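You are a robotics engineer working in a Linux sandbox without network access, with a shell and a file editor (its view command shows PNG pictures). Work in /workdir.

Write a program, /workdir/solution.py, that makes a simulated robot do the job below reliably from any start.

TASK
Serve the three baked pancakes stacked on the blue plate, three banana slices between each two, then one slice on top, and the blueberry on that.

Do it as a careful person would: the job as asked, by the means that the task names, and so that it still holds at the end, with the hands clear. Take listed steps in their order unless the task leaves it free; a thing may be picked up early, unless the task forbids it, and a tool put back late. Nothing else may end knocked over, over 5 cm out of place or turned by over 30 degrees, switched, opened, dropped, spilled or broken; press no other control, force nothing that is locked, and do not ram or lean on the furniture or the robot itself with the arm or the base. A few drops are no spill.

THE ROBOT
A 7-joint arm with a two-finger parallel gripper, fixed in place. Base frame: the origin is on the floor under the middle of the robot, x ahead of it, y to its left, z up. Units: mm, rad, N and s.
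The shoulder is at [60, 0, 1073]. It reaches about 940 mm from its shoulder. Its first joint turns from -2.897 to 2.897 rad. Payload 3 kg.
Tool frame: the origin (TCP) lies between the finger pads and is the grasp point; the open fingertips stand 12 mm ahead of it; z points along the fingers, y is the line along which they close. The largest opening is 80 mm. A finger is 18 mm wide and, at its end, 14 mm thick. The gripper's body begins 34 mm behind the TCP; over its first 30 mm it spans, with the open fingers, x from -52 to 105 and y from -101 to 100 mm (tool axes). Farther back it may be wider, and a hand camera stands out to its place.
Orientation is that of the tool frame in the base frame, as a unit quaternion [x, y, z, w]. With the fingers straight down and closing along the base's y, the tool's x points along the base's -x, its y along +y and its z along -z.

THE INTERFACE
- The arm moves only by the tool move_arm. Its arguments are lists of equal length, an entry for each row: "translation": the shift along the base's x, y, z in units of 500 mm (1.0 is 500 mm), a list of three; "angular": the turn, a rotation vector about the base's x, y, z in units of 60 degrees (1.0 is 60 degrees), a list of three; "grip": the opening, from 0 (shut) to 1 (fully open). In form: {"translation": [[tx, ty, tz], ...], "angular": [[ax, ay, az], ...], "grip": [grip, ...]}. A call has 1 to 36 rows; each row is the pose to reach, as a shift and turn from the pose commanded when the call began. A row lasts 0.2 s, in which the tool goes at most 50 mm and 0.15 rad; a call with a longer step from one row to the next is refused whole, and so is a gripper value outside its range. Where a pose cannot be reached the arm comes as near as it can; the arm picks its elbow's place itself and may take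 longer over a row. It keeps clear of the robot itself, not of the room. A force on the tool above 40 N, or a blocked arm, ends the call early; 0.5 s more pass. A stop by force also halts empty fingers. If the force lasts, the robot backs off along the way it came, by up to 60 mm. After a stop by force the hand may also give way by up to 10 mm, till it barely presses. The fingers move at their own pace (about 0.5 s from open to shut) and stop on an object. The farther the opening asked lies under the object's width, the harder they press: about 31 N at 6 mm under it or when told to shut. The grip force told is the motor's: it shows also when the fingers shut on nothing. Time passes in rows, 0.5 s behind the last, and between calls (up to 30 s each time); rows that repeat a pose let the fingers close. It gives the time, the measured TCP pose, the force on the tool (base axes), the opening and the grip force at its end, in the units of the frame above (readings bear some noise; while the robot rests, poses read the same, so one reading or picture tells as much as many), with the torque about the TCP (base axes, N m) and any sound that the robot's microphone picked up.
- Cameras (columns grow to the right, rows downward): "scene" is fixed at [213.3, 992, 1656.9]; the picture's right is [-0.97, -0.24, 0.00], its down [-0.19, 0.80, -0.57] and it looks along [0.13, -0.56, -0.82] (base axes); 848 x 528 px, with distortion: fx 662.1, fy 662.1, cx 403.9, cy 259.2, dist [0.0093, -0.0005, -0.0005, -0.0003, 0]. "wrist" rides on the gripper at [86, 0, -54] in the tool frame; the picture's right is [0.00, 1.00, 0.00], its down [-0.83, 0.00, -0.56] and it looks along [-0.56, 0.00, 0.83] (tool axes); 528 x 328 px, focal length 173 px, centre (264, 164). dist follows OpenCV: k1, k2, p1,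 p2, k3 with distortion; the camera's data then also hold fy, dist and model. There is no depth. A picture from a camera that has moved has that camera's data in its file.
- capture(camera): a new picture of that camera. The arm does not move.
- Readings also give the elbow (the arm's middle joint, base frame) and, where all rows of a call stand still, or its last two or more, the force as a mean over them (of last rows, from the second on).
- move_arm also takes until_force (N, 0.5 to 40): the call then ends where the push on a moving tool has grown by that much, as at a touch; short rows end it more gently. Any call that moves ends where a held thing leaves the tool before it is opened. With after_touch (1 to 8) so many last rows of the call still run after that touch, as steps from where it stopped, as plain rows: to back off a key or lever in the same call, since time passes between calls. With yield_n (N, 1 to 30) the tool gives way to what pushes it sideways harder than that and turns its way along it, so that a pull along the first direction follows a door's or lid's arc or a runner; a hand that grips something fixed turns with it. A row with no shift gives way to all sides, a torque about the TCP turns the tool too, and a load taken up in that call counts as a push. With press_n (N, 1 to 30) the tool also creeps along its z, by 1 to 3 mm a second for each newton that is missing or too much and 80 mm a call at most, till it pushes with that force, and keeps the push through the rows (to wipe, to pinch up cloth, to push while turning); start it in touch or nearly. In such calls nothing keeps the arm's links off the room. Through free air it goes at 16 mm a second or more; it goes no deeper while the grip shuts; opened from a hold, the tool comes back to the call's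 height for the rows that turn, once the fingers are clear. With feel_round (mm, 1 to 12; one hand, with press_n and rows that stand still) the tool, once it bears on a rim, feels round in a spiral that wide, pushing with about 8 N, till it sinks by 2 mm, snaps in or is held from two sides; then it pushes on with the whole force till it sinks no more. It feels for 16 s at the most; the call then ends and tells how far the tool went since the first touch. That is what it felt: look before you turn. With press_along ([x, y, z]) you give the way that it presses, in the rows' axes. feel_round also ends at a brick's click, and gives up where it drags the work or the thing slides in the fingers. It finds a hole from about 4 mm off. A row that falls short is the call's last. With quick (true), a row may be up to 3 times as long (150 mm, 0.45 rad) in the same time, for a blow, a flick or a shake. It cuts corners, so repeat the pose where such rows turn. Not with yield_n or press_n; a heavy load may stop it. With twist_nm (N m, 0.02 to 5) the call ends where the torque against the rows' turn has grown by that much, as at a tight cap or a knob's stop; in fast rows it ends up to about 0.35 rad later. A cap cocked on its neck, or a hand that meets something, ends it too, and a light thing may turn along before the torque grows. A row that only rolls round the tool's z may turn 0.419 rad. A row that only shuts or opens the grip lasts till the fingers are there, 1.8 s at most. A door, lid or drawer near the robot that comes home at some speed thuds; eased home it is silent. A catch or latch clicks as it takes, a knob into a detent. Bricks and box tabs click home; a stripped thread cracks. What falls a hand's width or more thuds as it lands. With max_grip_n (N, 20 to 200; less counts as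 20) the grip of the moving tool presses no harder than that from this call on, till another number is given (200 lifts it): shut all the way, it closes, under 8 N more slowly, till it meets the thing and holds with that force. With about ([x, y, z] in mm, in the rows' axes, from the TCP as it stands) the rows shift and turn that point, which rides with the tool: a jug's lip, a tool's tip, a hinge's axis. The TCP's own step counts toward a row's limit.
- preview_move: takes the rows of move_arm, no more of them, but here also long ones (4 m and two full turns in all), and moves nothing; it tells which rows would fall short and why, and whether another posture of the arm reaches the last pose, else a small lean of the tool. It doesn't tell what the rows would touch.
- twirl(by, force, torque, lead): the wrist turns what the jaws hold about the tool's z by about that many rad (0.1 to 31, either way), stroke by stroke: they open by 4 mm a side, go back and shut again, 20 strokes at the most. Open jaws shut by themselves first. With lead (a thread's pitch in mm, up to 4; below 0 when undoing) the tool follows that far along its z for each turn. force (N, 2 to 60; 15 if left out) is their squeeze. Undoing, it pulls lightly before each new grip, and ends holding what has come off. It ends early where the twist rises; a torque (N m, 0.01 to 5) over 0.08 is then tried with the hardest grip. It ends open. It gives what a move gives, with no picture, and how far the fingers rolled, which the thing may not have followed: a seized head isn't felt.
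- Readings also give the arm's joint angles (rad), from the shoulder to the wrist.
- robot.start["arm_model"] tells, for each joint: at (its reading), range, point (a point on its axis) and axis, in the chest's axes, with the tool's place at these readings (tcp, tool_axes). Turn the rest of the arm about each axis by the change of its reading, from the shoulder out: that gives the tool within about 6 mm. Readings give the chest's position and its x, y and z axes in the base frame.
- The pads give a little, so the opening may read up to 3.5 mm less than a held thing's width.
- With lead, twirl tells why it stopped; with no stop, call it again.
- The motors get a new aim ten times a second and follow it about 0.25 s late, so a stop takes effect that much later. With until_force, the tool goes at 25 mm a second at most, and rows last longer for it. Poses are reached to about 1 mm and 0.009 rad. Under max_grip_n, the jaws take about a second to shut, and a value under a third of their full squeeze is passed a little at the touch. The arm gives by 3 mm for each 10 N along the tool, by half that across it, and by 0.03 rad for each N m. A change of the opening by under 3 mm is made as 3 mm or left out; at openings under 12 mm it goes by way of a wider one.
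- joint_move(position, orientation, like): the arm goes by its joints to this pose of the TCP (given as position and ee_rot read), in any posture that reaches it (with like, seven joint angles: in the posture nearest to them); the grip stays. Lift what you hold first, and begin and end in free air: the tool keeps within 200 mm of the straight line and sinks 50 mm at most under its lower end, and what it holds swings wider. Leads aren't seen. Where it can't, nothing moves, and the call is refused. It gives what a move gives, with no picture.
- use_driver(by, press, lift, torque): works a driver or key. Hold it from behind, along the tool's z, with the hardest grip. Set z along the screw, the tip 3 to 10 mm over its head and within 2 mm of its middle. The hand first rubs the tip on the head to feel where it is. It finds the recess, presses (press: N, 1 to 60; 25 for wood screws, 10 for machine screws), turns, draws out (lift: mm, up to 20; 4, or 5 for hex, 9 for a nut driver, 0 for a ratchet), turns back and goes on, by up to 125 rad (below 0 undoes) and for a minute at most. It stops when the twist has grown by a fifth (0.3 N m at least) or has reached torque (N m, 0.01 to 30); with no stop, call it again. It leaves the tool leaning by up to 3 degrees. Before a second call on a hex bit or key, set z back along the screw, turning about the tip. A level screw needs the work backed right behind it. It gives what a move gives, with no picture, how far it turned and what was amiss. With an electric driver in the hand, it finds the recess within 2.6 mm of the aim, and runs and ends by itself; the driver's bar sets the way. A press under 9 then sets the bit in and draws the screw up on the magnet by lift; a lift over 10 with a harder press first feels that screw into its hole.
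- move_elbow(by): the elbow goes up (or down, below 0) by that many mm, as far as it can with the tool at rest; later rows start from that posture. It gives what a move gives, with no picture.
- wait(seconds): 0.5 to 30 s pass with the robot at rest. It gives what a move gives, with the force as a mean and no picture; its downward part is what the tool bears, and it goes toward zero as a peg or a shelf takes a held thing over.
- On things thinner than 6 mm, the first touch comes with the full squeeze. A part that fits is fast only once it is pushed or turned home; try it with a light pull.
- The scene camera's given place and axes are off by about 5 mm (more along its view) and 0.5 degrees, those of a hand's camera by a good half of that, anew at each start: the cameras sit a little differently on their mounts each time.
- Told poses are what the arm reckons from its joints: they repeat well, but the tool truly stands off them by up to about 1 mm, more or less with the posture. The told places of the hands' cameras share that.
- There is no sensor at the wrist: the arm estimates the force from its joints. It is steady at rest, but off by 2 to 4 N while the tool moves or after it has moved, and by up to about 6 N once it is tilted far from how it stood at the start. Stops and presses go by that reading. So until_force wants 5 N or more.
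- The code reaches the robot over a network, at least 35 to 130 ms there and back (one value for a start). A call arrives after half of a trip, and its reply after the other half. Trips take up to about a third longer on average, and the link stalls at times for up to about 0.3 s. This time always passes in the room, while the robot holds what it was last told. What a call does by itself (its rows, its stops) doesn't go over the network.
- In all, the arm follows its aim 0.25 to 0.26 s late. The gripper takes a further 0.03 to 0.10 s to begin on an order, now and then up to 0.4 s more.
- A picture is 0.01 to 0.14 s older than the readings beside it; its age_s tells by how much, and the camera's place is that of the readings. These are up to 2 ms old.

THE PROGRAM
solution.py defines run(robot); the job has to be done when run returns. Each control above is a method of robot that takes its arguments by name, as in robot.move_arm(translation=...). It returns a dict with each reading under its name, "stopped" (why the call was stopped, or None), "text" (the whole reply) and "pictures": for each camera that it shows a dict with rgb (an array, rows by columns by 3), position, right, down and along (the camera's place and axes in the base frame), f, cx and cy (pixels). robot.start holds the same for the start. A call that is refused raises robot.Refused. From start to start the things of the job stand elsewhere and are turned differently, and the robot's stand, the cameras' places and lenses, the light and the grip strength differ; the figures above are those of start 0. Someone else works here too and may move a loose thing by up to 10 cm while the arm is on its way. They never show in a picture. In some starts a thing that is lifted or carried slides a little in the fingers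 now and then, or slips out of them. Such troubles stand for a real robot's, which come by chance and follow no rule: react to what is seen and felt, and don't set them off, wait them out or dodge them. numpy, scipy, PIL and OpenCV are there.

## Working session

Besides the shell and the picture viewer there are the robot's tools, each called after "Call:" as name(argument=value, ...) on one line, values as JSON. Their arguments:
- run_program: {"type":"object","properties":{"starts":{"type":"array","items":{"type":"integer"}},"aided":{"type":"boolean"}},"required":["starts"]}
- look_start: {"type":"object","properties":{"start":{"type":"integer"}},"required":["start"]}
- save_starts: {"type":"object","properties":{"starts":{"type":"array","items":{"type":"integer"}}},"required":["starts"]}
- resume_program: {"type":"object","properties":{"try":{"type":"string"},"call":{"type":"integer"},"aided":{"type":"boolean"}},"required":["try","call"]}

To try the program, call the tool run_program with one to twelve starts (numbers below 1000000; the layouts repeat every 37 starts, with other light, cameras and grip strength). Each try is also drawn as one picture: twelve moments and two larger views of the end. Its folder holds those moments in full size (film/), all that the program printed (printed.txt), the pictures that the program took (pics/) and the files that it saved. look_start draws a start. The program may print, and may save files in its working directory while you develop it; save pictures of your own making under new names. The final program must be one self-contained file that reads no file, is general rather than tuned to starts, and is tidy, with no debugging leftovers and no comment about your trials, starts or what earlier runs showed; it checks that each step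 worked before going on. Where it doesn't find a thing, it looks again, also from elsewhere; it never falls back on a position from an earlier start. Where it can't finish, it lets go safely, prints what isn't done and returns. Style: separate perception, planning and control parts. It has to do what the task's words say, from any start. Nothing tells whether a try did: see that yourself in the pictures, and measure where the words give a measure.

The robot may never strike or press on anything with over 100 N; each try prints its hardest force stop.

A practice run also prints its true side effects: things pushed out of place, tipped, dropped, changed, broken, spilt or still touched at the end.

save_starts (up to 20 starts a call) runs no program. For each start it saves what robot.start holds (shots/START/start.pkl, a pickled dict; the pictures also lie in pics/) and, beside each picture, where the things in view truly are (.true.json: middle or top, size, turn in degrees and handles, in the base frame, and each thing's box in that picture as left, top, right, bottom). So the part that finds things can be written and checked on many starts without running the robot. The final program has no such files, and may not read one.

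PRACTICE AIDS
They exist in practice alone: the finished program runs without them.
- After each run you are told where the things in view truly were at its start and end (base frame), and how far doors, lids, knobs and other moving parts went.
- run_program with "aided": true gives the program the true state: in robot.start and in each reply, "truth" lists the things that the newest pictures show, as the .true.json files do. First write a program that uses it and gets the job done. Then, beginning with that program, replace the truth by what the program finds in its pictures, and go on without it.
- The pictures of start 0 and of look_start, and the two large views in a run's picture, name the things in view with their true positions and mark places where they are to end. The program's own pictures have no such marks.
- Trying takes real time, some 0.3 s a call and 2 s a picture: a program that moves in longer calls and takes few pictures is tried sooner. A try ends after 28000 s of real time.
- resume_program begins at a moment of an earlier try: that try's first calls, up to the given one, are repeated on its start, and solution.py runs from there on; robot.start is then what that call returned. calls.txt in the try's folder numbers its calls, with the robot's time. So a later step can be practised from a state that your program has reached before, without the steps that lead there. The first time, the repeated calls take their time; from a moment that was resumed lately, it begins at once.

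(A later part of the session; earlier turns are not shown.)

View /workdir/dev/a.png

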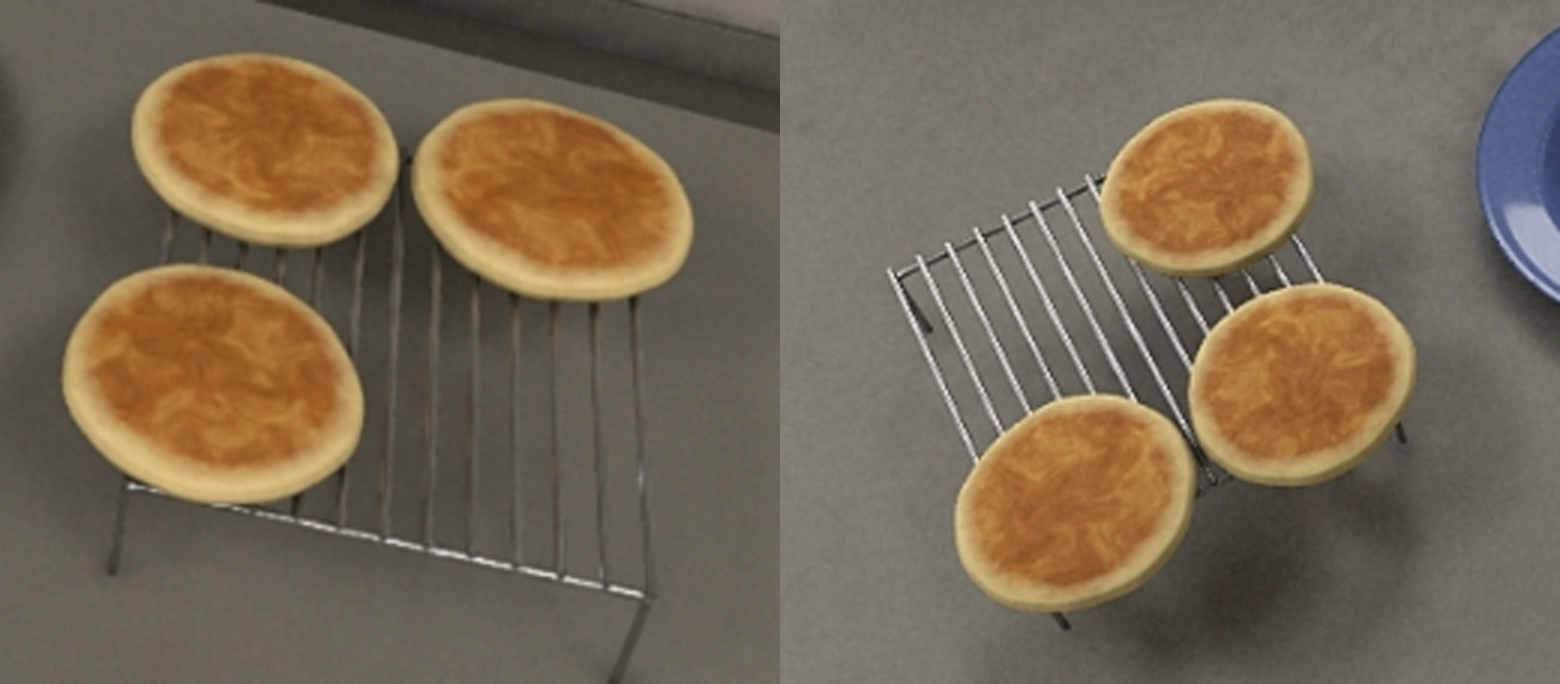

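Call:
save_starts(starts=[20,21,22,23,24,25,26])

```text
shots/20: start.pkl, pics/000_scene.true.json, pics/000_wrist.true.json
shots/21: start.pkl, pics/000_scene.true.json, pics/000_wrist.true.json
shots/22: start.pkl, pics/000_scene.true.json, pics/000_wrist.true.json
shots/23: start.pkl, pics/000_scene.true.json, pics/000_wrist.true.json
shots/24: start.pkl, pics/000_scene.true.json, pics/000_wrist.true.json
shots/25: start.pkl, pics/000_scene.true.json, pics/000_wrist.true.json
shots/26: start.pkl, pics/000_scene.true.json, pics/000_wrist.true.json
```

```bash
cd /workdir; cat > dev/lib0.py <<'E'
import numpy as np, cv2, json
from scipy.spatial.transform import Rotation as Rot
def unit(v): v=np.asarray(v,float); return v/np.linalg.norm(v)
UP=np.array([0,0,1.0])
def heading(a): return np.array([np.cos(a),np.sin(a),0.0])
def slant(az,pitch,side=1):
    z=heading(az)*np.cos(pitch)-UP*np.sin(pitch)
    y=side*(heading(az)*np.sin(pitch)+UP*np.cos(pitch))
    return np.column_stack([np.cross(y,z),y,z])
def down(az):
    "fingers down, camera looks toward az"
    x=-heading(az); z=-UP
    return np.column_stack([x,np.cross(z,x),z])
def rodr(a,t):
    K=np.array([[0,-a[2],a[1]],[a[2],0,-a[0]],[-a[1],a[0],0]])
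    return np.eye(3)+np.sin(t)*K+(1-np.cos(t))*K@K
class Kin:
    def __init__(s,start):
        m=start['arm_model']; c=np.array(start['chest position'])
        s.q0=np.array(m['at']); s.lim=np.array(m['range']); s.pt=np.array(m['point'])+c
        s.ax=np.array([unit(a) for a in m['axis']]); s.tcp=np.array(m['tcp'])+c; s.R0=Rot.from_matrix(np.array(m['tool_axes']).T).as_matrix()
    def fk(s,q):
        R=np.eye(3); t=np.zeros(3); P=[];A=[]
        for i in range(7):
            P.append(R@s.pt[i]+t); A.append(R@s.ax[i])
            Ri=rodr(s.ax[i],q[i]-s.q0[i]); t=t+R@(s.pt[i]-Ri@s.pt[i]); R=R@Ri
        return R@s.tcp+t,R@s.R0,np.array(P),np.array(A)
    def ik(s,p,R,q,it=60,center=0.1):
        q=np.array(q,float); mid=s.lim.mean(1); half=(s.lim[:,1]-s.lim[:,0])/2
        for k in range(it):
            pp,RR,P,A=s.fk(q)
            e=np.r_[(p-pp)/300,cv2.Rodrigues(R@RR.T)[0].ravel()]
            J=np.vstack([np.cross(A,pp-P).T/300,A.T])
            Ji=J.T@np.linalg.inv(J@J.T+1e-3*np.eye(6))
            u=(q-mid)/half
            dq=Ji@e+(np.eye(7)-Ji@J)@(-center*u**5*3)*(k<it-8)
            dq*=min(1,0.4/(np.abs(dq).max()+1e-9))
            q=np.clip(q+dq,s.lim[:,0],s.lim[:,1])
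        return q,np.linalg.norm(e)*300,np.min(np.minimum(q-s.lim[:,0],s.lim[:,1]-q))
E
cat > dev/t1.py <<'E'
exec(open('dev/lib0.py').read())
import pickle
np.set_printoptions(precision=2,suppress=True,linewidth=150)
for i in [0,3,6,9,17,19]:
    s=pickle.load(open(f'shots/{i}/start.pkl','rb')); K=Kin(s)
    t=json.load(open(f'shots/{i}/pics/000_scene.true.json'))['things']
    yaw=np.radians(t[0]['yaw'])
    print('start',i)
    for k,az in [(0,yaw+np.pi/2),(1,yaw+np.pi/2),(2,yaw+np.pi)]:
        c=np.array(t[k]['centre'])
        for side in (1,-1):
            p=c-heading(az)*30+UP*30
            q,e,m=K.ik(p,slant(az,np.radians(20),side),K.q0,it=150)
            P=K.fk(q)[2]
            print(k,side,q,'err %.1f margin %.2f'%(e,m),P[3].round(),P[4].round())
E
python3 dev/t1.py
```

```text
start 0
0 1 [ 0.19  1.73  1.43  2.11 -2.86  1.52  2.08] err 328.6 margin 0.00 [ 349.  140. 1012.] [146. 475. 979.]
0 -1 [ 1.44  0.65  0.09  1.94 -2.2   0.87  1.06] err 0.0 margin 0.66 [  86.  255. 1275.] [ 85. 529. 994.]
1 1 [-0.94 -1.11  2.4   2.18  0.67 -0.58  2.08] err 62.0 margin 0.00 [ -79.  283. 1158.] [129. 412. 852.]
1 -1 [ 1.12  0.53  0.25  2.17 -2.45  0.91  1.16] err 0.0 margin 0.41 [ 141.  216. 1304.] [159. 461. 998.]
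2 1 [ 0.77  1.06  0.23  1.24  1.18  1.17 -0.64] err 0.0 margin 0.67 [ 272.  233. 1158.] [461. 522. 971.]
2 -1 [ 1.06  1.06 -0.23  1.23  1.54  1.38  2.08] err 117.7 margin 0.00 [ 230.  266. 1157.] [461. 524. 973.]
start 3
0 1 [ 0.34  1.73  1.37  2.41 -2.86  2.41  2.08] err 437.2 margin 0.00 [ 325.  179. 1007.] [ -1. 395. 980.]
0 -1 [ 1.33  0.53  0.49  2.26 -1.76  1.37  1.11] err 0.0 margin 0.78 [  75.  226. 1308.] [-43. 433. 996.]
1 1 [ 0.35 -1.73  2.17  2.58  1.4   0.43  2.08] err 122.7 margin 0.00 [-250.  -40.  978.] [-44. 277. 869.]
1 -1 [ 1.17  0.36  0.56  2.58 -1.83  1.33  1.26] err 0.0 margin 0.46 [  89.  179. 1345.] [   1.  347. 1000.]
2 1 [ 0.6   0.43  0.25  2.35  1.77  1.02 -1.21] err 0.0 margin 0.68 [ 218.  133. 1326.] [338. 314. 999.]
2 -1 [-0.05  0.67  0.92  2.34  1.57  0.66  1.89] err 0.0 margin 0.18 [ 299.   53. 1289.] [ 341.  316. 1000.]
start 6
0 1 [ 2.65  1.17 -0.69  1.94  1.32 -0.58  1.61] err 2.0 margin 0.00 [-193.  196. 1138.] [-129.  443.  839.]
0 -1 [-0.14 -1.51  1.94  2.22  0.08 -0.25  0.02] err 0.0 margin 0.22 [-244.  120. 1063.] [-41. 426. 923.]
1 1 [ 2.58  1.07 -0.73  2.34  0.79 -0.58  2.08] err 76.4 margin 0.00 [-170.  210. 1171.] [  0. 364. 852.]
1 -1 [-0.25 -1.43  2.05  2.43  0.29 -0.55 -0.23] err 0.0 margin 0.02 [-231.  148. 1080.] [ 45. 364. 903.]
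2 1 [ 0.86  0.89  0.38  1.6   1.18  1.04 -0.77] err 0.0 margin 0.84 [ 229.  243. 1212.] [304. 550. 979.]
2 -1 [ 1.28  0.86 -0.17  1.58  1.53  1.31  2.08] err 73.0 margin 0.00 [ 156.  277. 1218.] [305. 553. 982.]
start 9
0 1 [-0.82 -1.73  1.63  1.36  1.13  0.31  2.08] err 133.2 margin 0.00 [ -94.  283. 1019.] [ 59. 642. 975.]
0 -1 [ 1.62  1.02 -0.17  1.28 -1.72  0.7   0.72] err 0.0 margin 0.70 [  60.  313. 1168.] [104. 652. 976.]
1 1 [-0.79 -1.73  1.94  1.6   1.32 -0.01  2.  ] err 1.1 margin 0.00 [-102.  273.  994.] [118. 562. 847.]
1 -1 [ 1.51  0.82 -0.15  1.63 -2.03  0.69  0.98] err 0.0 margin 0.83 [  89.  285. 1230.] [167. 586. 991.]
2 1 [ 0.78  1.66  1.07  0.42  0.16  1.05 -0.12] err 28.3 margin 0.07 [ 231.  270. 1005.] [453. 586. 933.]
2 -1 [0.96 1.62 0.22 0.25 1.06 1.18 2.08] err 239.5 margin 0.00 [225. 265. 976.] [448. 586. 941.]
start 17
0 1 [ 1.23  0.83  0.24  2.25  0.19 -0.58  1.38] err 227.1 margin 0.00 [ 138.  278. 1227.] [ 94. 397. 855.]
0 -1 [ 0.7   0.68  0.67  2.12 -2.86  0.8   1.07] err 30.4 margin 0.00 [ 217.  200. 1279.] [179. 468. 994.]
1 1 [ 0.34  1.2   0.93  2.27 -0.02 -0.58  0.64] err 202.7 margin 0.00 [ 333.  166. 1142.] [150. 398. 883.]
1 -1 [-0.03  1.25  1.15  2.11 -2.86  0.68  0.4 ] err 85.9 margin 0.00 [ 373.   67. 1139.] [311. 408. 954.]
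2 1 [ 0.64  1.58  1.01  0.56  0.08  1.56 -0.3 ] err 63.2 margin 0.15 [ 271.  245. 1027.] [497. 557. 952.]
2 -1 [0.84 1.66 0.57 0.18 0.49 1.76 2.08] err 201.6 margin 0.00 [232. 260. 976.] [499. 548. 952.]
start 19
0 1 [ 1.96  1.66 -0.57  0.21 -0.66  1.39  2.08] err 385.8 margin 0.00 [-15. 303. 975.] [-162.  665.  940.]
0 -1 [ 1.86  1.4   0.08  0.62 -1.35  1.4   0.41] err 0.0 margin 0.33 [ -39.  310. 1047.] [-159.  673.  955.]
1 1 [ 0.95  1.73  1.64  1.69 -2.86  2.2   2.08] err 394.3 margin 0.00 [ 175.  303. 1029.] [-119.  563. 1051.]
1 -1 [ 1.62  0.93  0.33  1.5  -1.59  1.43  0.8 ] err 0.0 margin 0.80 [  18.  298. 1201.] [-120.  593.  981.]
2 1 [ 0.41  1.47  1.06  1.83 -0.55 -0.31  0.64] err 0.0 margin 0.26 [ 323.  194. 1065.] [188. 508. 872.]
2 -1 [0.48 1.3  1.17 1.57 1.95 0.04 1.49] err 0.0 margin 0.43 [ 302.  213. 1128.] [ 244.  581. 1004.]
```

```bash
cd /workdir; cat > dev/lib1.py <<'E'
np.set_printoptions(precision=2,suppress=True,linewidth=170)
D=np.radians
class Arm:
    def __init__(s,robot):
        s.r=robot; s.last=robot.start; s.sync(); s.w=robot.start['gripper_width']; s.n=0
    def sync(s):
        s.p=np.array(s.last['position'],float); s.R=Rot.from_quat(s.last['ee_rot']).as_matrix()
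    def rows(s,rows,**kw):
        for k in range(0,len(rows),36):
            ch=rows[k:k+36]
            s.last=s.r.move_arm(translation=[((p-s.p)/500).tolist() for p,R,w in ch],
                angular=[(Rot.from_matrix(R@s.R.T).as_rotvec()/(np.pi/3)).tolist() for p,R,w in ch],
                grip=[float(np.clip(w/80,0,1)) for p,R,w in ch],**kw)
            s.p,s.R,s.w=ch[-1]
            if s.last['stopped']:
                print('STOPPED',s.last['stopped']); s.sync(); return False
        return True
    def line(s,a,b,step=30,turn=0.1,n=1):
        rv=Rot.from_matrix(b[1]@a[1].T).as_rotvec()
        n=int(max(n,np.ceil(np.linalg.norm(b[0]-a[0])/step),np.ceil(np.linalg.norm(rv)/turn)))
        return [(a[0]+(b[0]-a[0])*t,Rot.from_rotvec(rv*t).as_matrix()@a[1],a[2]+(b[2]-a[2])*t) for t in np.arange(1,n+1)/n]
    def go(s,p=None,R=None,w=None,step=30,turn=0.1,n=1,hold=0,**kw):
        b=(s.p if p is None else np.array(p,float),s.R if R is None else R,s.w if w is None else w)
        return s.rows(s.line((s.p,s.R,s.w),b,step,turn,n)+[b]*hold,**kw)
    def jump(s,p,R,like=None):
        kw={} if like is None else {'like':[float(x) for x in like]}
        s.last=s.r.joint_move(position=[float(x) for x in p],orientation=Rot.from_matrix(R).as_quat().tolist(),**kw)
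        s.sync(); s.go(p,R)
    def rep(s,tag=''):
        l=s.last
        print(tag,'t',l['time_s'],'pos',l['position'],'err',np.array(l['position'])-s.p,'F',l['force'],'w',l['gripper_width'],'gf',l['gripper_force'],'snd',l.get('sound'))
    def snap(s,tag,cams=('scene',),names=('baked pancake',)):
        s.rep(tag); T=[]
        for c in cams:
            o=s.r.capture(camera=c); T=o.get('truth',[])
            if isinstance(T,dict): T=T['things']
        for x in T:
            if x['name'] in names: print('      ',x['name'],x['centre'],'tilt',x.get('tilt'),x['foot_top_z'],x['size'])
        return T
def truth(o,name):
    T=o['truth'] if isinstance(o,dict) else o
    if isinstance(T,dict): T=T['things']
    return [x for x in T if x['name']==name]
def tip_pose(L,az,pitch,side,w,back=0):
    "pose whose lower finger's inner face, back mm behind the tip, is at L"
    R=slant(az,pitch,side); u=R[:,1]*side
    return (L+u*w/2-R[:,2]*(12-back),R,w)
E
cat > dev/e1.py <<'E'
def run(robot):
    A=Arm(robot); K=Kin(robot.start)
    print(robot.start['truth'] if not isinstance(robot.start['truth'],list) else robot.start['truth'][:3])
    P=truth(robot.start,'baked pancake')
    az=D(P[0]['yaw']+90); c=np.array(P[1]['centre'],float); h=heading(az); side=-1
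    th=D(25); d=22
    E=c-h*52-UP*6
    pre=tip_pose(E-h*40-UP*3,az,th,side,80,d)
    q,e,m=K.ik(pre[0]+UP*100,pre[1],K.q0,150); print(q,e,m)
    A.jump(pre[0]+UP*100,pre[1],q); print(A.last['text']); print(A.last.keys())
    A.go(*pre,step=15); A.snap('pre',('wrist','scene'))
    A.go(*tip_pose(E-UP*3,az,th,side,80,d),step=8); A.snap('in',('wrist','scene'))
    far=c+h*52-UP*6
    for a in (10,25):
        C=far-h*104*np.cos(D(a))+UP*104*np.sin(D(a))
        A.go(*tip_pose(C,az,th,side,80-a*1.6,d),step=4); A.snap('lift%d'%a,('scene',))
    for w in (20,14,11,8):
        A.go(*tip_pose(C,az,th,side,w,d),n=4,hold=2); A.snap('close%d'%w,('scene',))
    A.go(A.p+UP*60,step=10); A.snap('up',('wrist','scene'))
    A.go(R=slant(az,0,side)); A.snap('level',('wrist','scene'))
    print(A.last['text'])
E
cat > dev/mk.sh <<'E'
#!/bin/bash
cd /workdir; cat "$@" > solution.py
E
chmod +x dev/mk.sh; dev/mk.sh dev/lib0.py dev/lib1.py dev/e1.py
```

```text
(no output)
```

Call:
run_program(starts=[16], aided=true)

```text
start 16: the program crashed; ended at 0 s after 1 calls; force stops 0; side effects: none; picture: runs/003_start16/film.png
truly, at the start (base frame, mm): baked pancake middle [137.0, 775.0, 821.0], turned -55.0 degrees; baked pancake middle [199.0, 686.0, 821.0], turned 15.0 degrees; baked pancake middle [305.0, 750.0, 821.0], turned 85.0 degrees; banana slice middle [425.0, 235.0, 779.0], turned -33.0 degrees; banana slice middle [480.0, 199.0, 779.0], turned -2.0 degrees; banana slice middle [535.0, 163.0, 779.0], turned 29.0 degrees; banana slice middle [463.0, 293.0, 779.0], turned 60.0 degrees; banana slice middle [518.0, 257.0, 779.0], turned 91.0 degrees; banana slice middle [574.0, 221.0, 779.0], turned 122.0 degrees; banana slice middle [583.0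, 296.0, 779.0], turned 153.0 degrees; blueberry middle [526.0, 333.0, 778.0], turned -33.0 degrees; blue plate middle [361.0, 521.0, 770.0], turned -164.0 degrees; fruit board middle [518.0, 257.0, 766.0], turned -33.0 degrees
truly, at the end (base frame, mm): baked pancake middle [137.0, 775.0, 821.0], turned -55.0 degrees; baked pancake middle [199.0, 686.0, 821.0], turned 15.0 degrees; baked pancake middle [305.0, 750.0, 821.0], turned 85.0 degrees; banana slice middle [425.0, 235.0, 779.0], turned -33.0 degrees; banana slice middle [480.0, 199.0, 779.0], turned -2.0 degrees; banana slice middle [535.0, 163.0, 779.0], turned 29.0 degrees; banana slice middle [463.0, 293.0, 779.0], turned 60.0 degrees; banana slice middle [518.0, 257.0, 779.0], turned 91.0 degrees; banana slice middle [574.0, 221.0, 779.0], turned 122.0 degrees; banana slice middle [583.0, 296.0, 779.0], turned 153.0 degrees; blueberry middle [526.0, 333.0, 778.0], turned -33.0 degrees; blue plate middle [361.0, 521.0, 770.0], turned -164.0 degrees; fruit board middle [518.0, 257.0, 766.0], turned -33.0 degrees
[{'name': 'baked pancake', 'centre': [137.0, 775.0, 821.0], 'size': [104.0, 104.0, 12.0], 'yaw': -55.0, 'tilt': 0, 'foot_top_z': [815.0, 827.0]}, {'name': 'baked pancake', 'centre': [199.0, 686.0, 821.0], 'size': [104.0, 104.0, 12.0], 'yaw': 15.0, 'tilt': 0, 'foot_top_z': [815.0, 827.0]}, {'name': 'baked pancake', 'centre': [305.0, 750.0, 821.0], 'size': [104.0, 104.0, 12.0], 'yaw': 85.0, 'tilt': 0, 'foot_top_z': [815.0, 827.0]}]
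[-0.47 -0.95  1.86  2.11 -0.94  0.17  0.57] 4.764346674119284e-13 0.748777554949373
Traceback (most recent call last):
  File "solution.py", line 96, in run
    A.jump(pre[0]+UP*100,pre[1],q); print(A.last['text']); print(A.last.keys())
    ~~~~~~^^^^^^^^^^^^^^^^^^^^^^^^
  File "solution.py", line 66, in jump
    s.last=s.r.joint_move(position=[float(x) for x in p],orientation=Rot.from_matrix(R).as_quat().tolist(),**kw)
           ~~~~~~~~~~~~~~^^^^^^^^^^^^^^^^^^^^^^^^^^^^^^^^^^^^^^^^^^^^^^^^^^^^^^^^^^^^^^^^^^^^^^^^^^^^^^^^^^^^^^^
Refused: it found no way there; nothing moved
```

```bash
cd /workdir; python3 - <<'E'
s=open('dev/e1.py').read()
s=s.replace("""    q,e,m=K.ik(pre[0]+UP*100,pre[1],K.q0,150); print(q,e,m)
    A.jump(pre[0]+UP*100,pre[1],q); print(A.last['text']); print(A.last.keys())
""","""    A.go(pre[0]+UP*150,slant(az,D(90),side),step=45,turn=.14); print(A.last['text']); print(A.last.keys())
    A.go(pre[0]+UP*100,pre[1]); print(A.last['text'])
""").replace("    print(robot.start['truth'] if not isinstance(robot.start['truth'],list) else robot.start['truth'][:3])\n","")
open('dev/e1.py','w').write(s)
E
dev/mk.sh dev/lib0.py dev/lib1.py dev/e1.py
```

```text
(no output)
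```

Call:
run_program(starts=[16], aided=true)

```text
start 16: the program ran to its end; ended at 26 s after 26 calls; force stops 0; side effects: baked broken; picture: runs/004_start16/film.png
truly, at the start (base frame, mm): baked pancake middle [137.0, 775.0, 821.0], turned -55.0 degrees; baked pancake middle [199.0, 686.0, 821.0], turned 15.0 degrees; baked pancake middle [305.0, 750.0, 821.0], turned 85.0 degrees; banana slice middle [425.0, 235.0, 779.0], turned -33.0 degrees; banana slice middle [480.0, 199.0, 779.0], turned -2.0 degrees; banana slice middle [535.0, 163.0, 779.0], turned 29.0 degrees; banana slice middle [463.0, 293.0, 779.0], turned 60.0 degrees; banana slice middle [518.0, 257.0, 779.0], turned 91.0 degrees; banana slice middle [574.0, 221.0, 779.0], turned 122.0 degrees; banana slice middle [583.0, 296.0, 779.0], turned 153.0 degrees; blueberry middle [526.0, 333.0, 778.0], turned -33.0 degrees; blue plate middle [361.0, 521.0, 770.0], turned -164.0 degrees; fruit board middle [518.0, 257.0, 766.0], turned -33.0 degrees
truly, at the end (base frame, mm): baked pancake middle [137.0, 775.0, 821.0], turned -55.0 degrees; baked pancake middle [217.0, 699.0, 819.0], turned 11.0 degrees; baked pancake middle [306.0, 750.0, 821.0], turned 85.0 degrees; banana slice middle [583.0, 296.0, 779.0], turned 153.0 degrees; blue plate middle [361.0, 521.0, 770.0], turned -164.0 degrees; pancake rack middle [229.0, 772.0, 787.0], turned -55.0 degrees
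.0, 775.0, 821.0] tilt 0 [815.0, 827.0] [104.0, 104.0, 12.0]
       baked pancake [210.0, 693.0, 840.0] tilt 25 [806.0, 873.0] [104.0, 104.0, 12.0]
       baked pancake [305.0, 750.0, 821.0] tilt 0 [815.0, 827.0] [104.0, 104.0, 12.0]
close14 t 18.1 pos [174.3, 668.5, 861.1] err [ 0.07 -0.16  0.03] F [-5.8, -0.5, 0.0] w 14.2 gf 0.2 snd None
       baked pancake [137.0, 775.0, 821.0] tilt 0 [815.0, 827.0] [104.0, 104.0, 12.0]
       baked pancake [211.0, 694.0, 839.0] tilt 24 [806.0, 872.0] [104.0, 104.0, 12.0]
       baked pancake [305.0, 750.0, 821.0] tilt 0 [815.0, 827.0] [104.0, 104.0, 12.0]
close11 t 20.1 pos [173.6, 667.5, 859.5] err [-0.11 -0.79 -0.21] F [-6.3, -1.2, -0.2] w 10.7 gf 0.4 snd None
       baked pancake [137.0, 775.0, 821.0] tilt 0 [815.0, 827.0] [104.0, 104.0, 12.0]
       baked pancake [212.0, 694.0, 837.0] tilt 24 [804.0, 870.0] [104.0, 104.0, 12.0]
       baked pancake [305.0, 750.0, 821.0] tilt 0 [815.0, 827.0] [104.0, 104.0, 12.0]
close8 t 22.3 pos [173.5, 667.5, 858.3] err [ 0.31 -0.43 -0.05] F [-6.1, -1.7, -0.5] w 9.6 gf 0.5 snd None
       baked pancake [137.0, 775.0, 821.0] tilt 0 [815.0, 827.0] [104.0, 104.0, 12.0]
       baked pancake [213.0, 694.0, 837.0] tilt 23 [805.0, 869.0] [104.0, 104.0, 12.0]
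       baked pancake [305.0, 750.0, 821.0] tilt 0 [815.0, 827.0] [104.0, 104.0, 12.0]
up t 24.2 pos [173.0, 667.4, 918.6] err [-0.19 -0.53  0.25] F [-6.5, -0.6, 0.2] w 9.6 gf 0.0 snd None
       baked pancake [137.0, 775.0, 821.0] tilt 0 [815.0, 827.0] [104.0, 104.0, 12.0]
       baked pancake [217.0, 699.0, 819.0] tilt 0 [813.0, 825.0] [104.0, 104.0, 12.0]
       baked pancake [306.0, 750.0, 821.0] tilt 0 [815.0, 827.0] [104.0, 104.0, 12.0]
level t 26.1 pos [172.7, 667.2, 918.7] err [-0.49 -0.73  0.35] F [-8.3, -1.4, -0.7] w 9.6 gf 0.1 snd None
       baked pancake [137.0, 775.0, 821.0] tilt 0 [815.0, 827.0] [104.0, 104.0, 12.0]
       baked pancake [217.0, 699.0, 819.0] tilt 0 [813.0, 825.0] [104.0, 104.0, 12.0]
       baked pancake [306.0, 750.0, 821.0] tilt 0 [815.0, 827.0] [104.0, 104.0, 12.0]
time_s: 26.1
position: [172.7, 667.2, 918.7]
ee_rot: [-0.627, 0.326, -0.324, 0.629]
force: [-8.3, -1.4, -0.7]
wrist_torque: [-0.05, 0.17, -0.63]
gripper_width: 9.6
gripper_force: 0.1
joint angles: [1.506, 0.614, 0.14, 2.002, -2.107, 1.358, 1.079]
elbow: [65.1, 248.9, 1284.0]
joints allow a turn about the tool's z of: [1.047, -4.712]
chest position: [0.1, 0.2, 1073.0]
chest axes: [[1.0, 0.0, 0.0], [0.0, 1.0, -0.0001], [0.0, 0.0001, 1.0]]
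```

```bash
cd /workdir; cat runs/004_start16/printed.txt | grep -v -e '137.0, 775' -e '750.0, 821' | head -60; ls runs/004_start16 runs/004_start16/pics; cat runs/004_start16/calls.txt | cut -c1-150 | head -30
```

```text
time_s: 3.8
position: [144.4, 647.8, 993.9]
ee_rot: [0.887, -0.461, 0.0, 0.002]
force: [-1.7, -0.1, 0.2]
wrist_torque: [0.13, -0.12, -0.03]
gripper_width: 80.0
gripper_force: 0.1
joint angles: [0.909, 0.464, 0.614, 1.728, -0.3, 1.051, -0.559]
elbow: [146.2, 187.9, 1324.9]
joints allow a turn about the tool's z of: [2.793, -3.491]
chest position: [0.0, 0.1, 1073.0]
chest axes: [[1.0, 0.0, 0.0001], [0.0, 1.0, 0.0], [-0.0001, 0.0, 1.0]]
dict_keys(['stopped', 'text', 'time_s', 'position', 'ee_rot', 'force', 'wrist_torque', 'gripper_width', 'gripper_force', 'joint angles', 'elbow', "joints allow a turn about the tool's z of", 'chest position', 'chest axes', 'truth', 'pictures'])
time_s: 6.8
position: [145.7, 647.5, 943.8]
ee_rot: [0.748, -0.39, 0.245, -0.478]
force: [-6.8, 0.0, -0.2]
wrist_torque: [-0.15, -0.2, -0.73]
gripper_width: 80.0
gripper_force: 0.0
joint angles: [1.367, 0.405, 0.248, 2.063, -1.785, 0.941, 0.801]
elbow: [80.0, 198.1, 1332.0]
joints allow a turn about the tool's z of: [1.222, -4.363]
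chest position: [0.1, 0.1, 1073.0]
chest axes: [[1.0, 0.0, 0.0], [0.0, 1.0, 0.0], [0.0, 0.0, 1.0]]
pre t 8.8 pos [144.7, 648.0, 843.5] err [-0.21 -0.13 -0.53] F [-4.5, -1.8, 0.9] w 80.0 gf 0.1 snd None
       baked pancake [199.0, 686.0, 821.0] tilt 0 [815.0, 827.0] [104.0, 104.0, 12.0]
in t 10.9 pos [178.2, 670.7, 844.0] err [ 0.52 -0.37 -0.03] F [-6.4, -0.5, 0.8] w 80.0 gf 0.0 snd None
       baked pancake [199.0, 686.0, 821.0] tilt 0 [815.0, 827.0] [104.0, 104.0, 12.0]
lift10 t 12.6 pos [176.4, 669.2, 858.1] err [ 0.2  -0.84  0.26] F [-6.3, -1.1, -0.2] w 64.1 gf 0.2 snd None
       baked pancake [202.0, 687.0, 828.0] tilt 9 [812.0, 845.0] [104.0, 104.0, 12.0]
lift25 t 14.1 pos [178.9, 671.0, 872.5] err [ 0.17 -0.81 -0.35] F [-5.6, -1.7, -0.7] w 40.2 gf 0.0 snd None
       baked pancake [209.0, 692.0, 840.0] tilt 25 [806.0, 873.0] [104.0, 104.0, 12.0]
close20 t 16.1 pos [175.3, 668.2, 864.0] err [ 0.03 -1.19  0.21] F [-5.8, -1.1, 0.3] w 20.2 gf 0.2 snd None
       baked pancake [210.0, 693.0, 840.0] tilt 25 [806.0, 873.0] [104.0, 104.0, 12.0]
close14 t 18.1 pos [174.3, 668.5, 861.1] err [ 0.07 -0.16  0.03] F [-5.8, -0.5, 0.0] w 14.2 gf 0.2 snd None
       baked pancake [211.0, 694.0, 839.0] tilt 24 [806.0, 872.0] [104.0, 104.0, 12.0]
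close11 t 20.1 pos [173.6, 667.5, 859.5] err [-0.11 -0.79 -0.21] F [-6.3, -1.2, -0.2] w 10.7 gf 0.4 snd None
       baked pancake [212.0, 694.0, 837.0] tilt 24 [804.0, 870.0] [104.0, 104.0, 12.0]
close8 t 22.3 pos [173.5, 667.5, 858.3] err [ 0.31 -0.43 -0.05] F [-6.1, -1.7, -0.5] w 9.6 gf 0.5 snd None
       baked pancake [213.0, 694.0, 837.0] tilt 23 [805.0, 869.0] [104.0, 104.0, 12.0]
up t 24.2 pos [173.0, 667.4, 918.6] err [-0.19 -0.53  0.25] F [-6.5, -0.6, 0.2] w 9.6 gf 0.0 snd None
       baked pancake [217.0, 699.0, 819.0] tilt 0 [813.0, 825.0] [104.0, 104.0, 12.0]
level t 26.1 pos [172.7, 667.2, 918.7] err [-0.49 -0.73  0.35] F [-8.3, -1.4, -0.7] w 9.6 gf 0.1 snd None
       baked pancake [217.0, 699.0, 819.0] tilt 0 [813.0, 825.0] [104.0, 104.0, 12.0]
time_s: 26.1
position: [172.7, 667.2, 918.7]
ee_rot: [-0.627, 0.326, -0.324, 0.629]
force: [-8.3, -1.4, -0.7]
wrist_torque: [-0.05, 0.17, -0.63]
gripper_width: 9.6
gripper_force: 0.1
joint angles: [1.506, 0.614, 0.14, 2.002, -2.107, 1.358, 1.079]
elbow: [65.1, 248.9, 1284.0]
joints allow a turn about the tool's z of: [1.047, -4.712]
chest position: [0.1, 0.2, 1073.0]
chest axes: [[1.0, 0.0, 0.0], [0.0, 1.0, -0.0001], [0.0, 0.0001, 1.0]]
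runs/004_start16:
calls.txt
film
film.png
pics
printed.txt
solution.py

runs/004_start16/pics:
000_scene.json
000_scene.png
000_wrist.json
000_wrist.png
005_wrist.json
005_wrist.png
006_scene.json
006_scene.png
008_wrist.json
008_wrist.png
009_scene.json
009_scene.png
011_scene.json
011_scene.png
013_scene.json
013_scene.png
015_scene.json
015_scene.png
017_scene.json
017_scene.png
019_scene.json
019_scene.png
021_scene.json
021_scene.png
023_wrist.json
023_wrist.png
024_scene.json
024_scene.png
026_wrist.json
026_wrist.png
027_scene.json
027_scene.png
1 3.8 s move_arm
2 6.8 s move_arm
3 8.8 s move_arm
4 8.9 s capture
5 9.1 s capture
6 10.9 s move_arm
7 11.0 s capture
8 11.1 s capture
9 12.6 s move_arm
10 12.7 s capture
11 14.1 s move_arm
12 14.2 s capture
13 16.1 s move_arm
14 16.2 s capture
15 18.1 s move_arm
16 18.2 s capture
17 20.1 s move_arm
18 20.3 s capture
19 22.3 s move_arm
20 22.4 s capture
21 24.2 s move_arm
22 24.4 s capture
23 24.5 s capture
24 26.1 s move_arm
25 26.2 s capture
26 26.3 s capture
```

View /workdir/runs/004_start16/film.png

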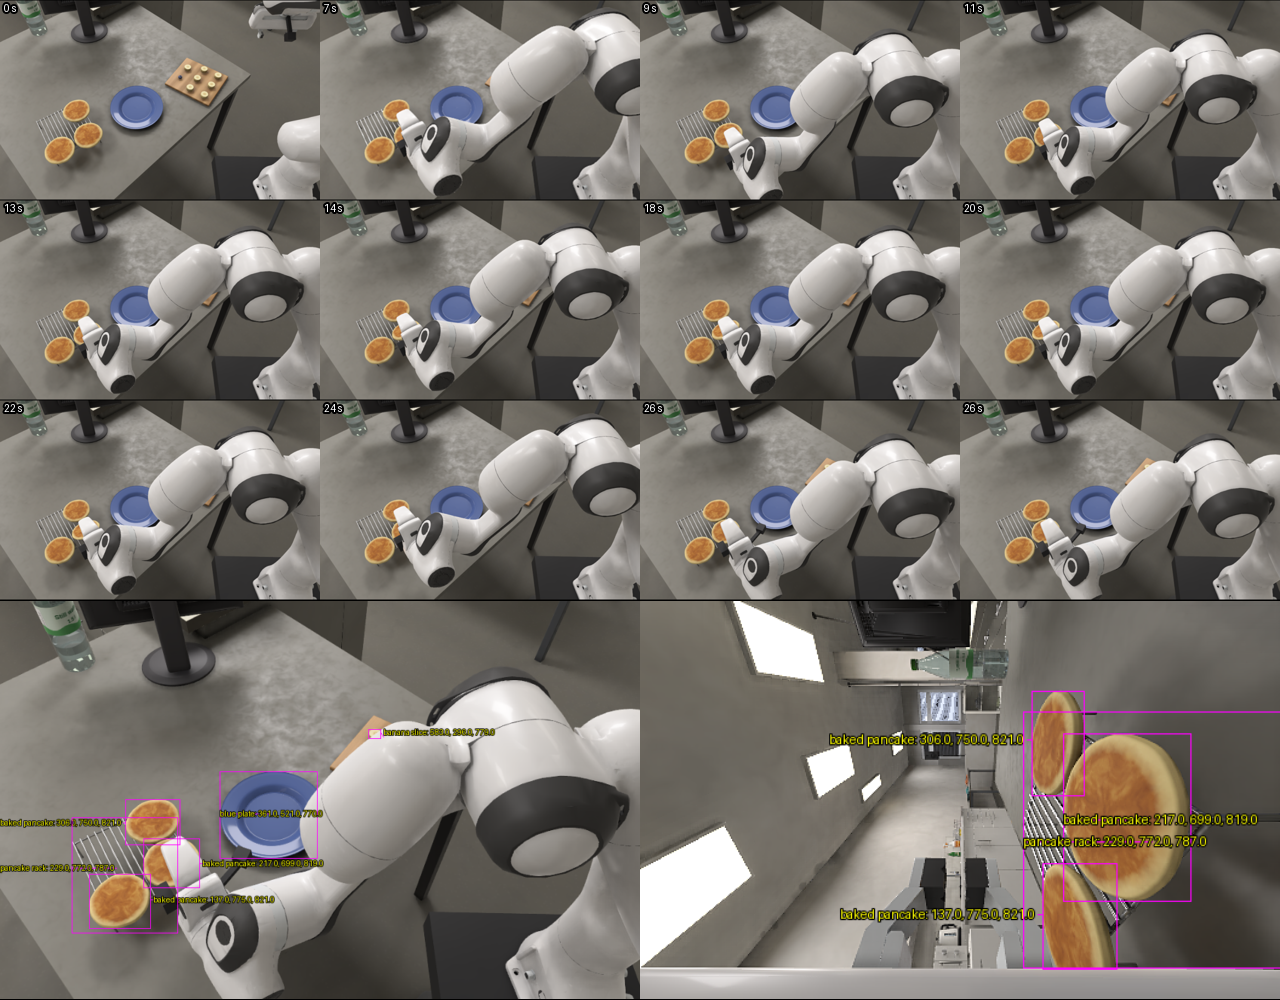

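```bash
cd /workdir; cat > dev/m.py <<'E'
#!/usr/bin/env python3
"m.py run cols scale crop(x0,y0,x1,y1 or -) rot names..."
import sys,cv2,numpy as np,glob,os
run=glob.glob(f'/workdir/runs/{sys.argv[1]}*')[0]; cols=int(sys.argv[2]); sc=float(sys.argv[3]); crop=sys.argv[4]; rot=int(sys.argv[5])
ims=[]
for n in sys.argv[6:]:
  for f in sorted(glob.glob(f'{run}/pics/{n}.png')):
    im=cv2.imread(f)
    if crop!='-':
        x0,y0,x1,y1=map(int,crop.split(',')); im=im[y0:y1,x0:x1]
    im=np.ascontiguousarray(np.rot90(im,rot))
    im=cv2.resize(im,None,fx=sc,fy=sc,interpolation=cv2.INTER_CUBIC if sc>1 else cv2.INTER_AREA)
    cv2.putText(im,os.path.basename(f)[:5],(3,15),0,0.5,(0,255,255),1); ims.append(im)
H=max(i.shape[0] for i in ims);W=max(i.shape[1] for i in ims)
ims=[cv2.copyMakeBorder(i,0,H-i.shape[0],0,W-i.shape[1],0) for i in ims]
while len(ims)%cols: ims.append(ims[0]*0)
cv2.imwrite('/workdir/dev/a.png',np.vstack([np.hstack(ims[k:k+cols]) for k in range(0,len(ims),cols)]))
E
chmod +x dev/m.py; dev/m.py 004 4 1.1 - -1 005_wrist 008_wrist 023_wrist 026_wrist
```

```text
(no output)
```

View /workdir/dev/a.png

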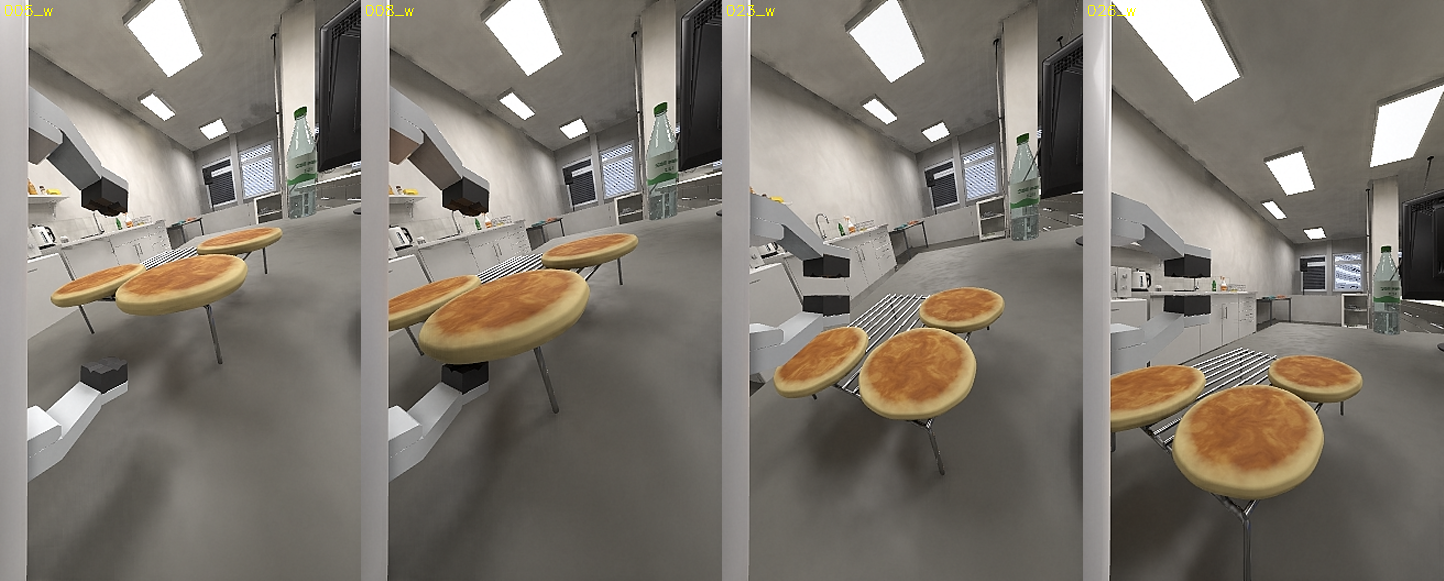

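```bash
cd /workdir; cat > dev/e2.py <<'E'
def run(robot):
    A=Arm(robot); A.snap('now',('wrist',))
E
dev/mk.sh dev/lib0.py dev/lib1.py dev/e2.py
```

```text
(no output)
```

Call:
resume_program(try="004_start16", call=20, aided=true)

```text
start 16: the program ran to its end; ended at 23 s after 1 calls; force stops 0; side effects: baked broken; baked is still touched; picture: runs/005_start16/film.png
truly, at the start (base frame, mm): baked pancake middle [137.0, 775.0, 821.0], turned -55.0 degrees; baked pancake middle [199.0, 686.0, 821.0], turned 15.0 degrees; baked pancake middle [305.0, 750.0, 821.0], turned 85.0 degrees; banana slice middle [425.0, 235.0, 779.0], turned -33.0 degrees; banana slice middle [480.0, 199.0, 779.0], turned -2.0 degrees; banana slice middle [535.0, 163.0, 779.0], turned 29.0 degrees; banana slice middle [463.0, 293.0, 779.0], turned 60.0 degrees; banana slice middle [518.0, 257.0, 779.0], turned 91.0 degrees; banana slice middle [574.0, 221.0, 779.0], turned 122.0 degrees; banana slice middle [583.0, 296.0, 779.0], turned 153.0 degrees; blueberry middle [526.0, 333.0, 778.0], turned -33.0 degrees; blue plate middle [361.0, 521.0, 770.0], turned -164.0 degrees; fruit board middle [518.0, 257.0, 766.0], turned -33.0 degrees
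truly, at the end (base frame, mm): baked pancake middle [137.0, 775.0, 821.0], turned -55.0 degrees; baked pancake middle [213.0, 694.0, 837.0], turned 12.0 degrees; baked pancake middle [305.0, 750.0, 821.0], turned 85.0 degrees; blue plate middle [361.0, 521.0, 770.0], turned -164.0 degrees; pancake rack middle [229.0, 772.0, 787.0], turned -55.0 degrees
now t 22.4 pos [173.6, 667.4, 858.5] err [0. 0. 0.] F [-6.2, -1.6, -0.5] w 9.6 gf 0.4 snd None
       baked pancake [137.0, 775.0, 821.0] tilt 0 [815.0, 827.0] [104.0, 104.0, 12.0]
       baked pancake [213.0, 694.0, 837.0] tilt 23 [805.0, 869.0] [104.0, 104.0, 12.0]
       baked pancake [305.0, 750.0, 821.0] tilt 0 [815.0, 827.0] [104.0, 104.0, 12.0]
```

Call:
resume_program(try="004_start16", call=16)

```text
start 16: the program ran to its end; ended at 18 s after 1 calls; force stops 0; side effects: baked is still touched; picture: runs/006_start16/film.png
truly, at the start (base frame, mm): baked pancake middle [137.0, 775.0, 821.0], turned -55.0 degrees; baked pancake middle [199.0, 686.0, 821.0], turned 15.0 degrees; baked pancake middle [305.0, 750.0, 821.0], turned 85.0 degrees; banana slice middle [425.0, 235.0, 779.0], turned -33.0 degrees; banana slice middle [480.0, 199.0, 779.0], turned -2.0 degrees; banana slice middle [535.0, 163.0, 779.0], turned 29.0 degrees; banana slice middle [463.0, 293.0, 779.0], turned 60.0 degrees; banana slice middle [518.0, 257.0, 779.0], turned 91.0 degrees; banana slice middle [574.0, 221.0, 779.0], turned 122.0 degrees; banana slice middle [583.0, 296.0, 779.0], turned 153.0 degrees; blueberry middle [526.0, 333.0, 778.0], turned -33.0 degrees; blue plate middle [361.0, 521.0, 770.0], turned -164.0 degrees; fruit board middle [518.0, 257.0, 766.0], turned -33.0 degrees
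truly, at the end (base frame, mm): baked pancake middle [137.0, 775.0, 821.0], turned -55.0 degrees; baked pancake middle [211.0, 694.0, 839.0], turned 13.0 degrees; baked pancake middle [305.0, 750.0, 821.0], turned 85.0 degrees; blue plate middle [361.0, 521.0, 770.0], turned -164.0 degrees; pancake rack middle [229.0, 772.0, 787.0], turned -55.0 degrees
now t 18.2 pos [174.1, 668.4, 861.2] err [0. 0. 0.] F [-5.8, -0.6, 0.0] w 14.2 gf 0.4 snd None
```

Call:
resume_program(try="004_start16", call=10)

```text
start 16: the program ran to its end; ended at 13 s after 1 calls; force stops 0; side effects: baked is still touched; picture: runs/007_start16/film.png
truly, at the start (base frame, mm): baked pancake middle [137.0, 775.0, 821.0], turned -55.0 degrees; baked pancake middle [199.0, 686.0, 821.0], turned 15.0 degrees; baked pancake middle [305.0, 750.0, 821.0], turned 85.0 degrees; banana slice middle [425.0, 235.0, 779.0], turned -33.0 degrees; banana slice middle [480.0, 199.0, 779.0], turned -2.0 degrees; banana slice middle [535.0, 163.0, 779.0], turned 29.0 degrees; banana slice middle [463.0, 293.0, 779.0], turned 60.0 degrees; banana slice middle [518.0, 257.0, 779.0], turned 91.0 degrees; banana slice middle [574.0, 221.0, 779.0], turned 122.0 degrees; banana slice middle [583.0, 296.0, 779.0], turned 153.0 degrees; blueberry middle [526.0, 333.0, 778.0], turned -33.0 degrees; blue plate middle [361.0, 521.0, 770.0], turned -164.0 degrees; fruit board middle [518.0, 257.0, 766.0], turned -33.0 degrees
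truly, at the end (base frame, mm): baked pancake middle [137.0, 775.0, 821.0], turned -55.0 degrees; baked pancake middle [202.0, 687.0, 828.0], turned 15.0 degrees; baked pancake middle [305.0, 750.0, 821.0], turned 85.0 degrees; blue plate middle [361.0, 521.0, 770.0], turned -164.0 degrees; pancake rack middle [229.0, 772.0, 787.0], turned -55.0 degrees
now t 12.7 pos [176.3, 669.0, 858.2] err [0. 0. 0.] F [-6.3, -1.3, 0.0] w 64.1 gf 0.4 snd None
```

Call:
resume_program(try="004_start16", call=18)

```text
start 16: the program ran to its end; ended at 20 s after 1 calls; force stops 0; side effects: baked broken; baked is still touched; picture: runs/008_start16/film.png
truly, at the start (base frame, mm): baked pancake middle [137.0, 775.0, 821.0], turned -55.0 degrees; baked pancake middle [199.0, 686.0, 821.0], turned 15.0 degrees; baked pancake middle [305.0, 750.0, 821.0], turned 85.0 degrees; banana slice middle [425.0, 235.0, 779.0], turned -33.0 degrees; banana slice middle [480.0, 199.0, 779.0], turned -2.0 degrees; banana slice middle [535.0, 163.0, 779.0], turned 29.0 degrees; banana slice middle [463.0, 293.0, 779.0], turned 60.0 degrees; banana slice middle [518.0, 257.0, 779.0], turned 91.0 degrees; banana slice middle [574.0, 221.0, 779.0], turned 122.0 degrees; banana slice middle [583.0, 296.0, 779.0], turned 153.0 degrees; blueberry middle [526.0, 333.0, 778.0], turned -33.0 degrees; blue plate middle [361.0, 521.0, 770.0], turned -164.0 degrees; fruit board middle [518.0, 257.0, 766.0], turned -33.0 degrees
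truly, at the end (base frame, mm): baked pancake middle [137.0, 775.0, 821.0], turned -55.0 degrees; baked pancake middle [212.0, 694.0, 837.0], turned 12.0 degrees; baked pancake middle [305.0, 750.0, 821.0], turned 85.0 degrees; blue plate middle [361.0, 521.0, 770.0], turned -164.0 degrees; pancake rack middle [229.0, 772.0, 787.0], turned -55.0 degrees
now t 20.3 pos [173.6, 667.4, 859.7] err [0. 0. 0.] F [-6.3, -1.2, -0.2] w 10.7 gf 0.4 snd None
```

```bash
cd /workdir; mkdir -p runs/x/pics; for r in 007 006 005; do cp runs/${r}_start16/pics/001_wrist.png runs/x/pics/$r.png; done; ls runs/005_start16/pics; dev/m.py x 3 3 150,130,380,328 -1 007 006 005
```

```text
024_scene.json
024_scene.png
025_wrist.json
025_wrist.pngcp: cannot stat 'runs/007_start16/pics/001_wrist.png': No such file or directory
cp: cannot stat 'runs/006_start16/pics/001_wrist.png': No such file or directory
cp: cannot stat 'runs/005_start16/pics/001_wrist.png': No such file or directory
Traceback (most recent call last):
  File "/workdir/dev/m.py", line 14, in <module>
    H=max(i.shape[0] for i in ims);W=max(i.shape[1] for i in ims)
ValueError: max() iterable argument is empty
```

View /workdir/dev/a.png

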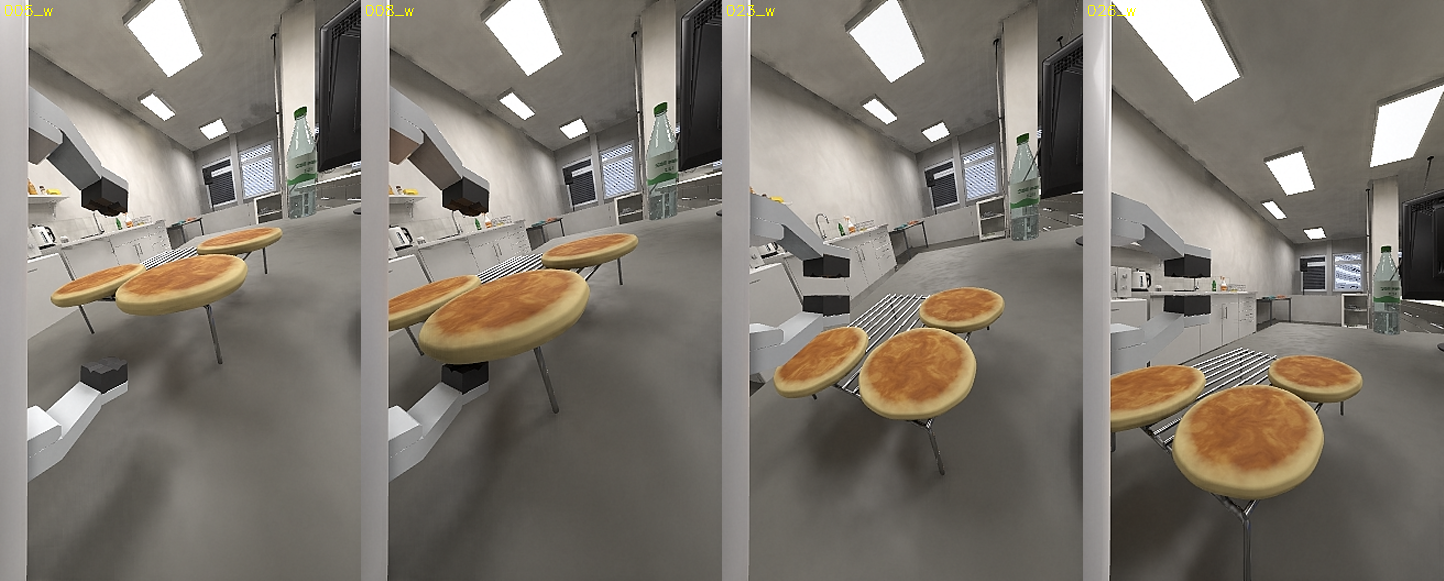

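```bash
cd /workdir; for r in 007 006 008 005; do cp $(ls runs/${r}_start16/pics/*_wrist.png | tail -1) runs/x/pics/$r.png; done; dev/m.py x 4 2.4 180,150,360,328 -1 007 006 008 005
```

```text
(no output)
```

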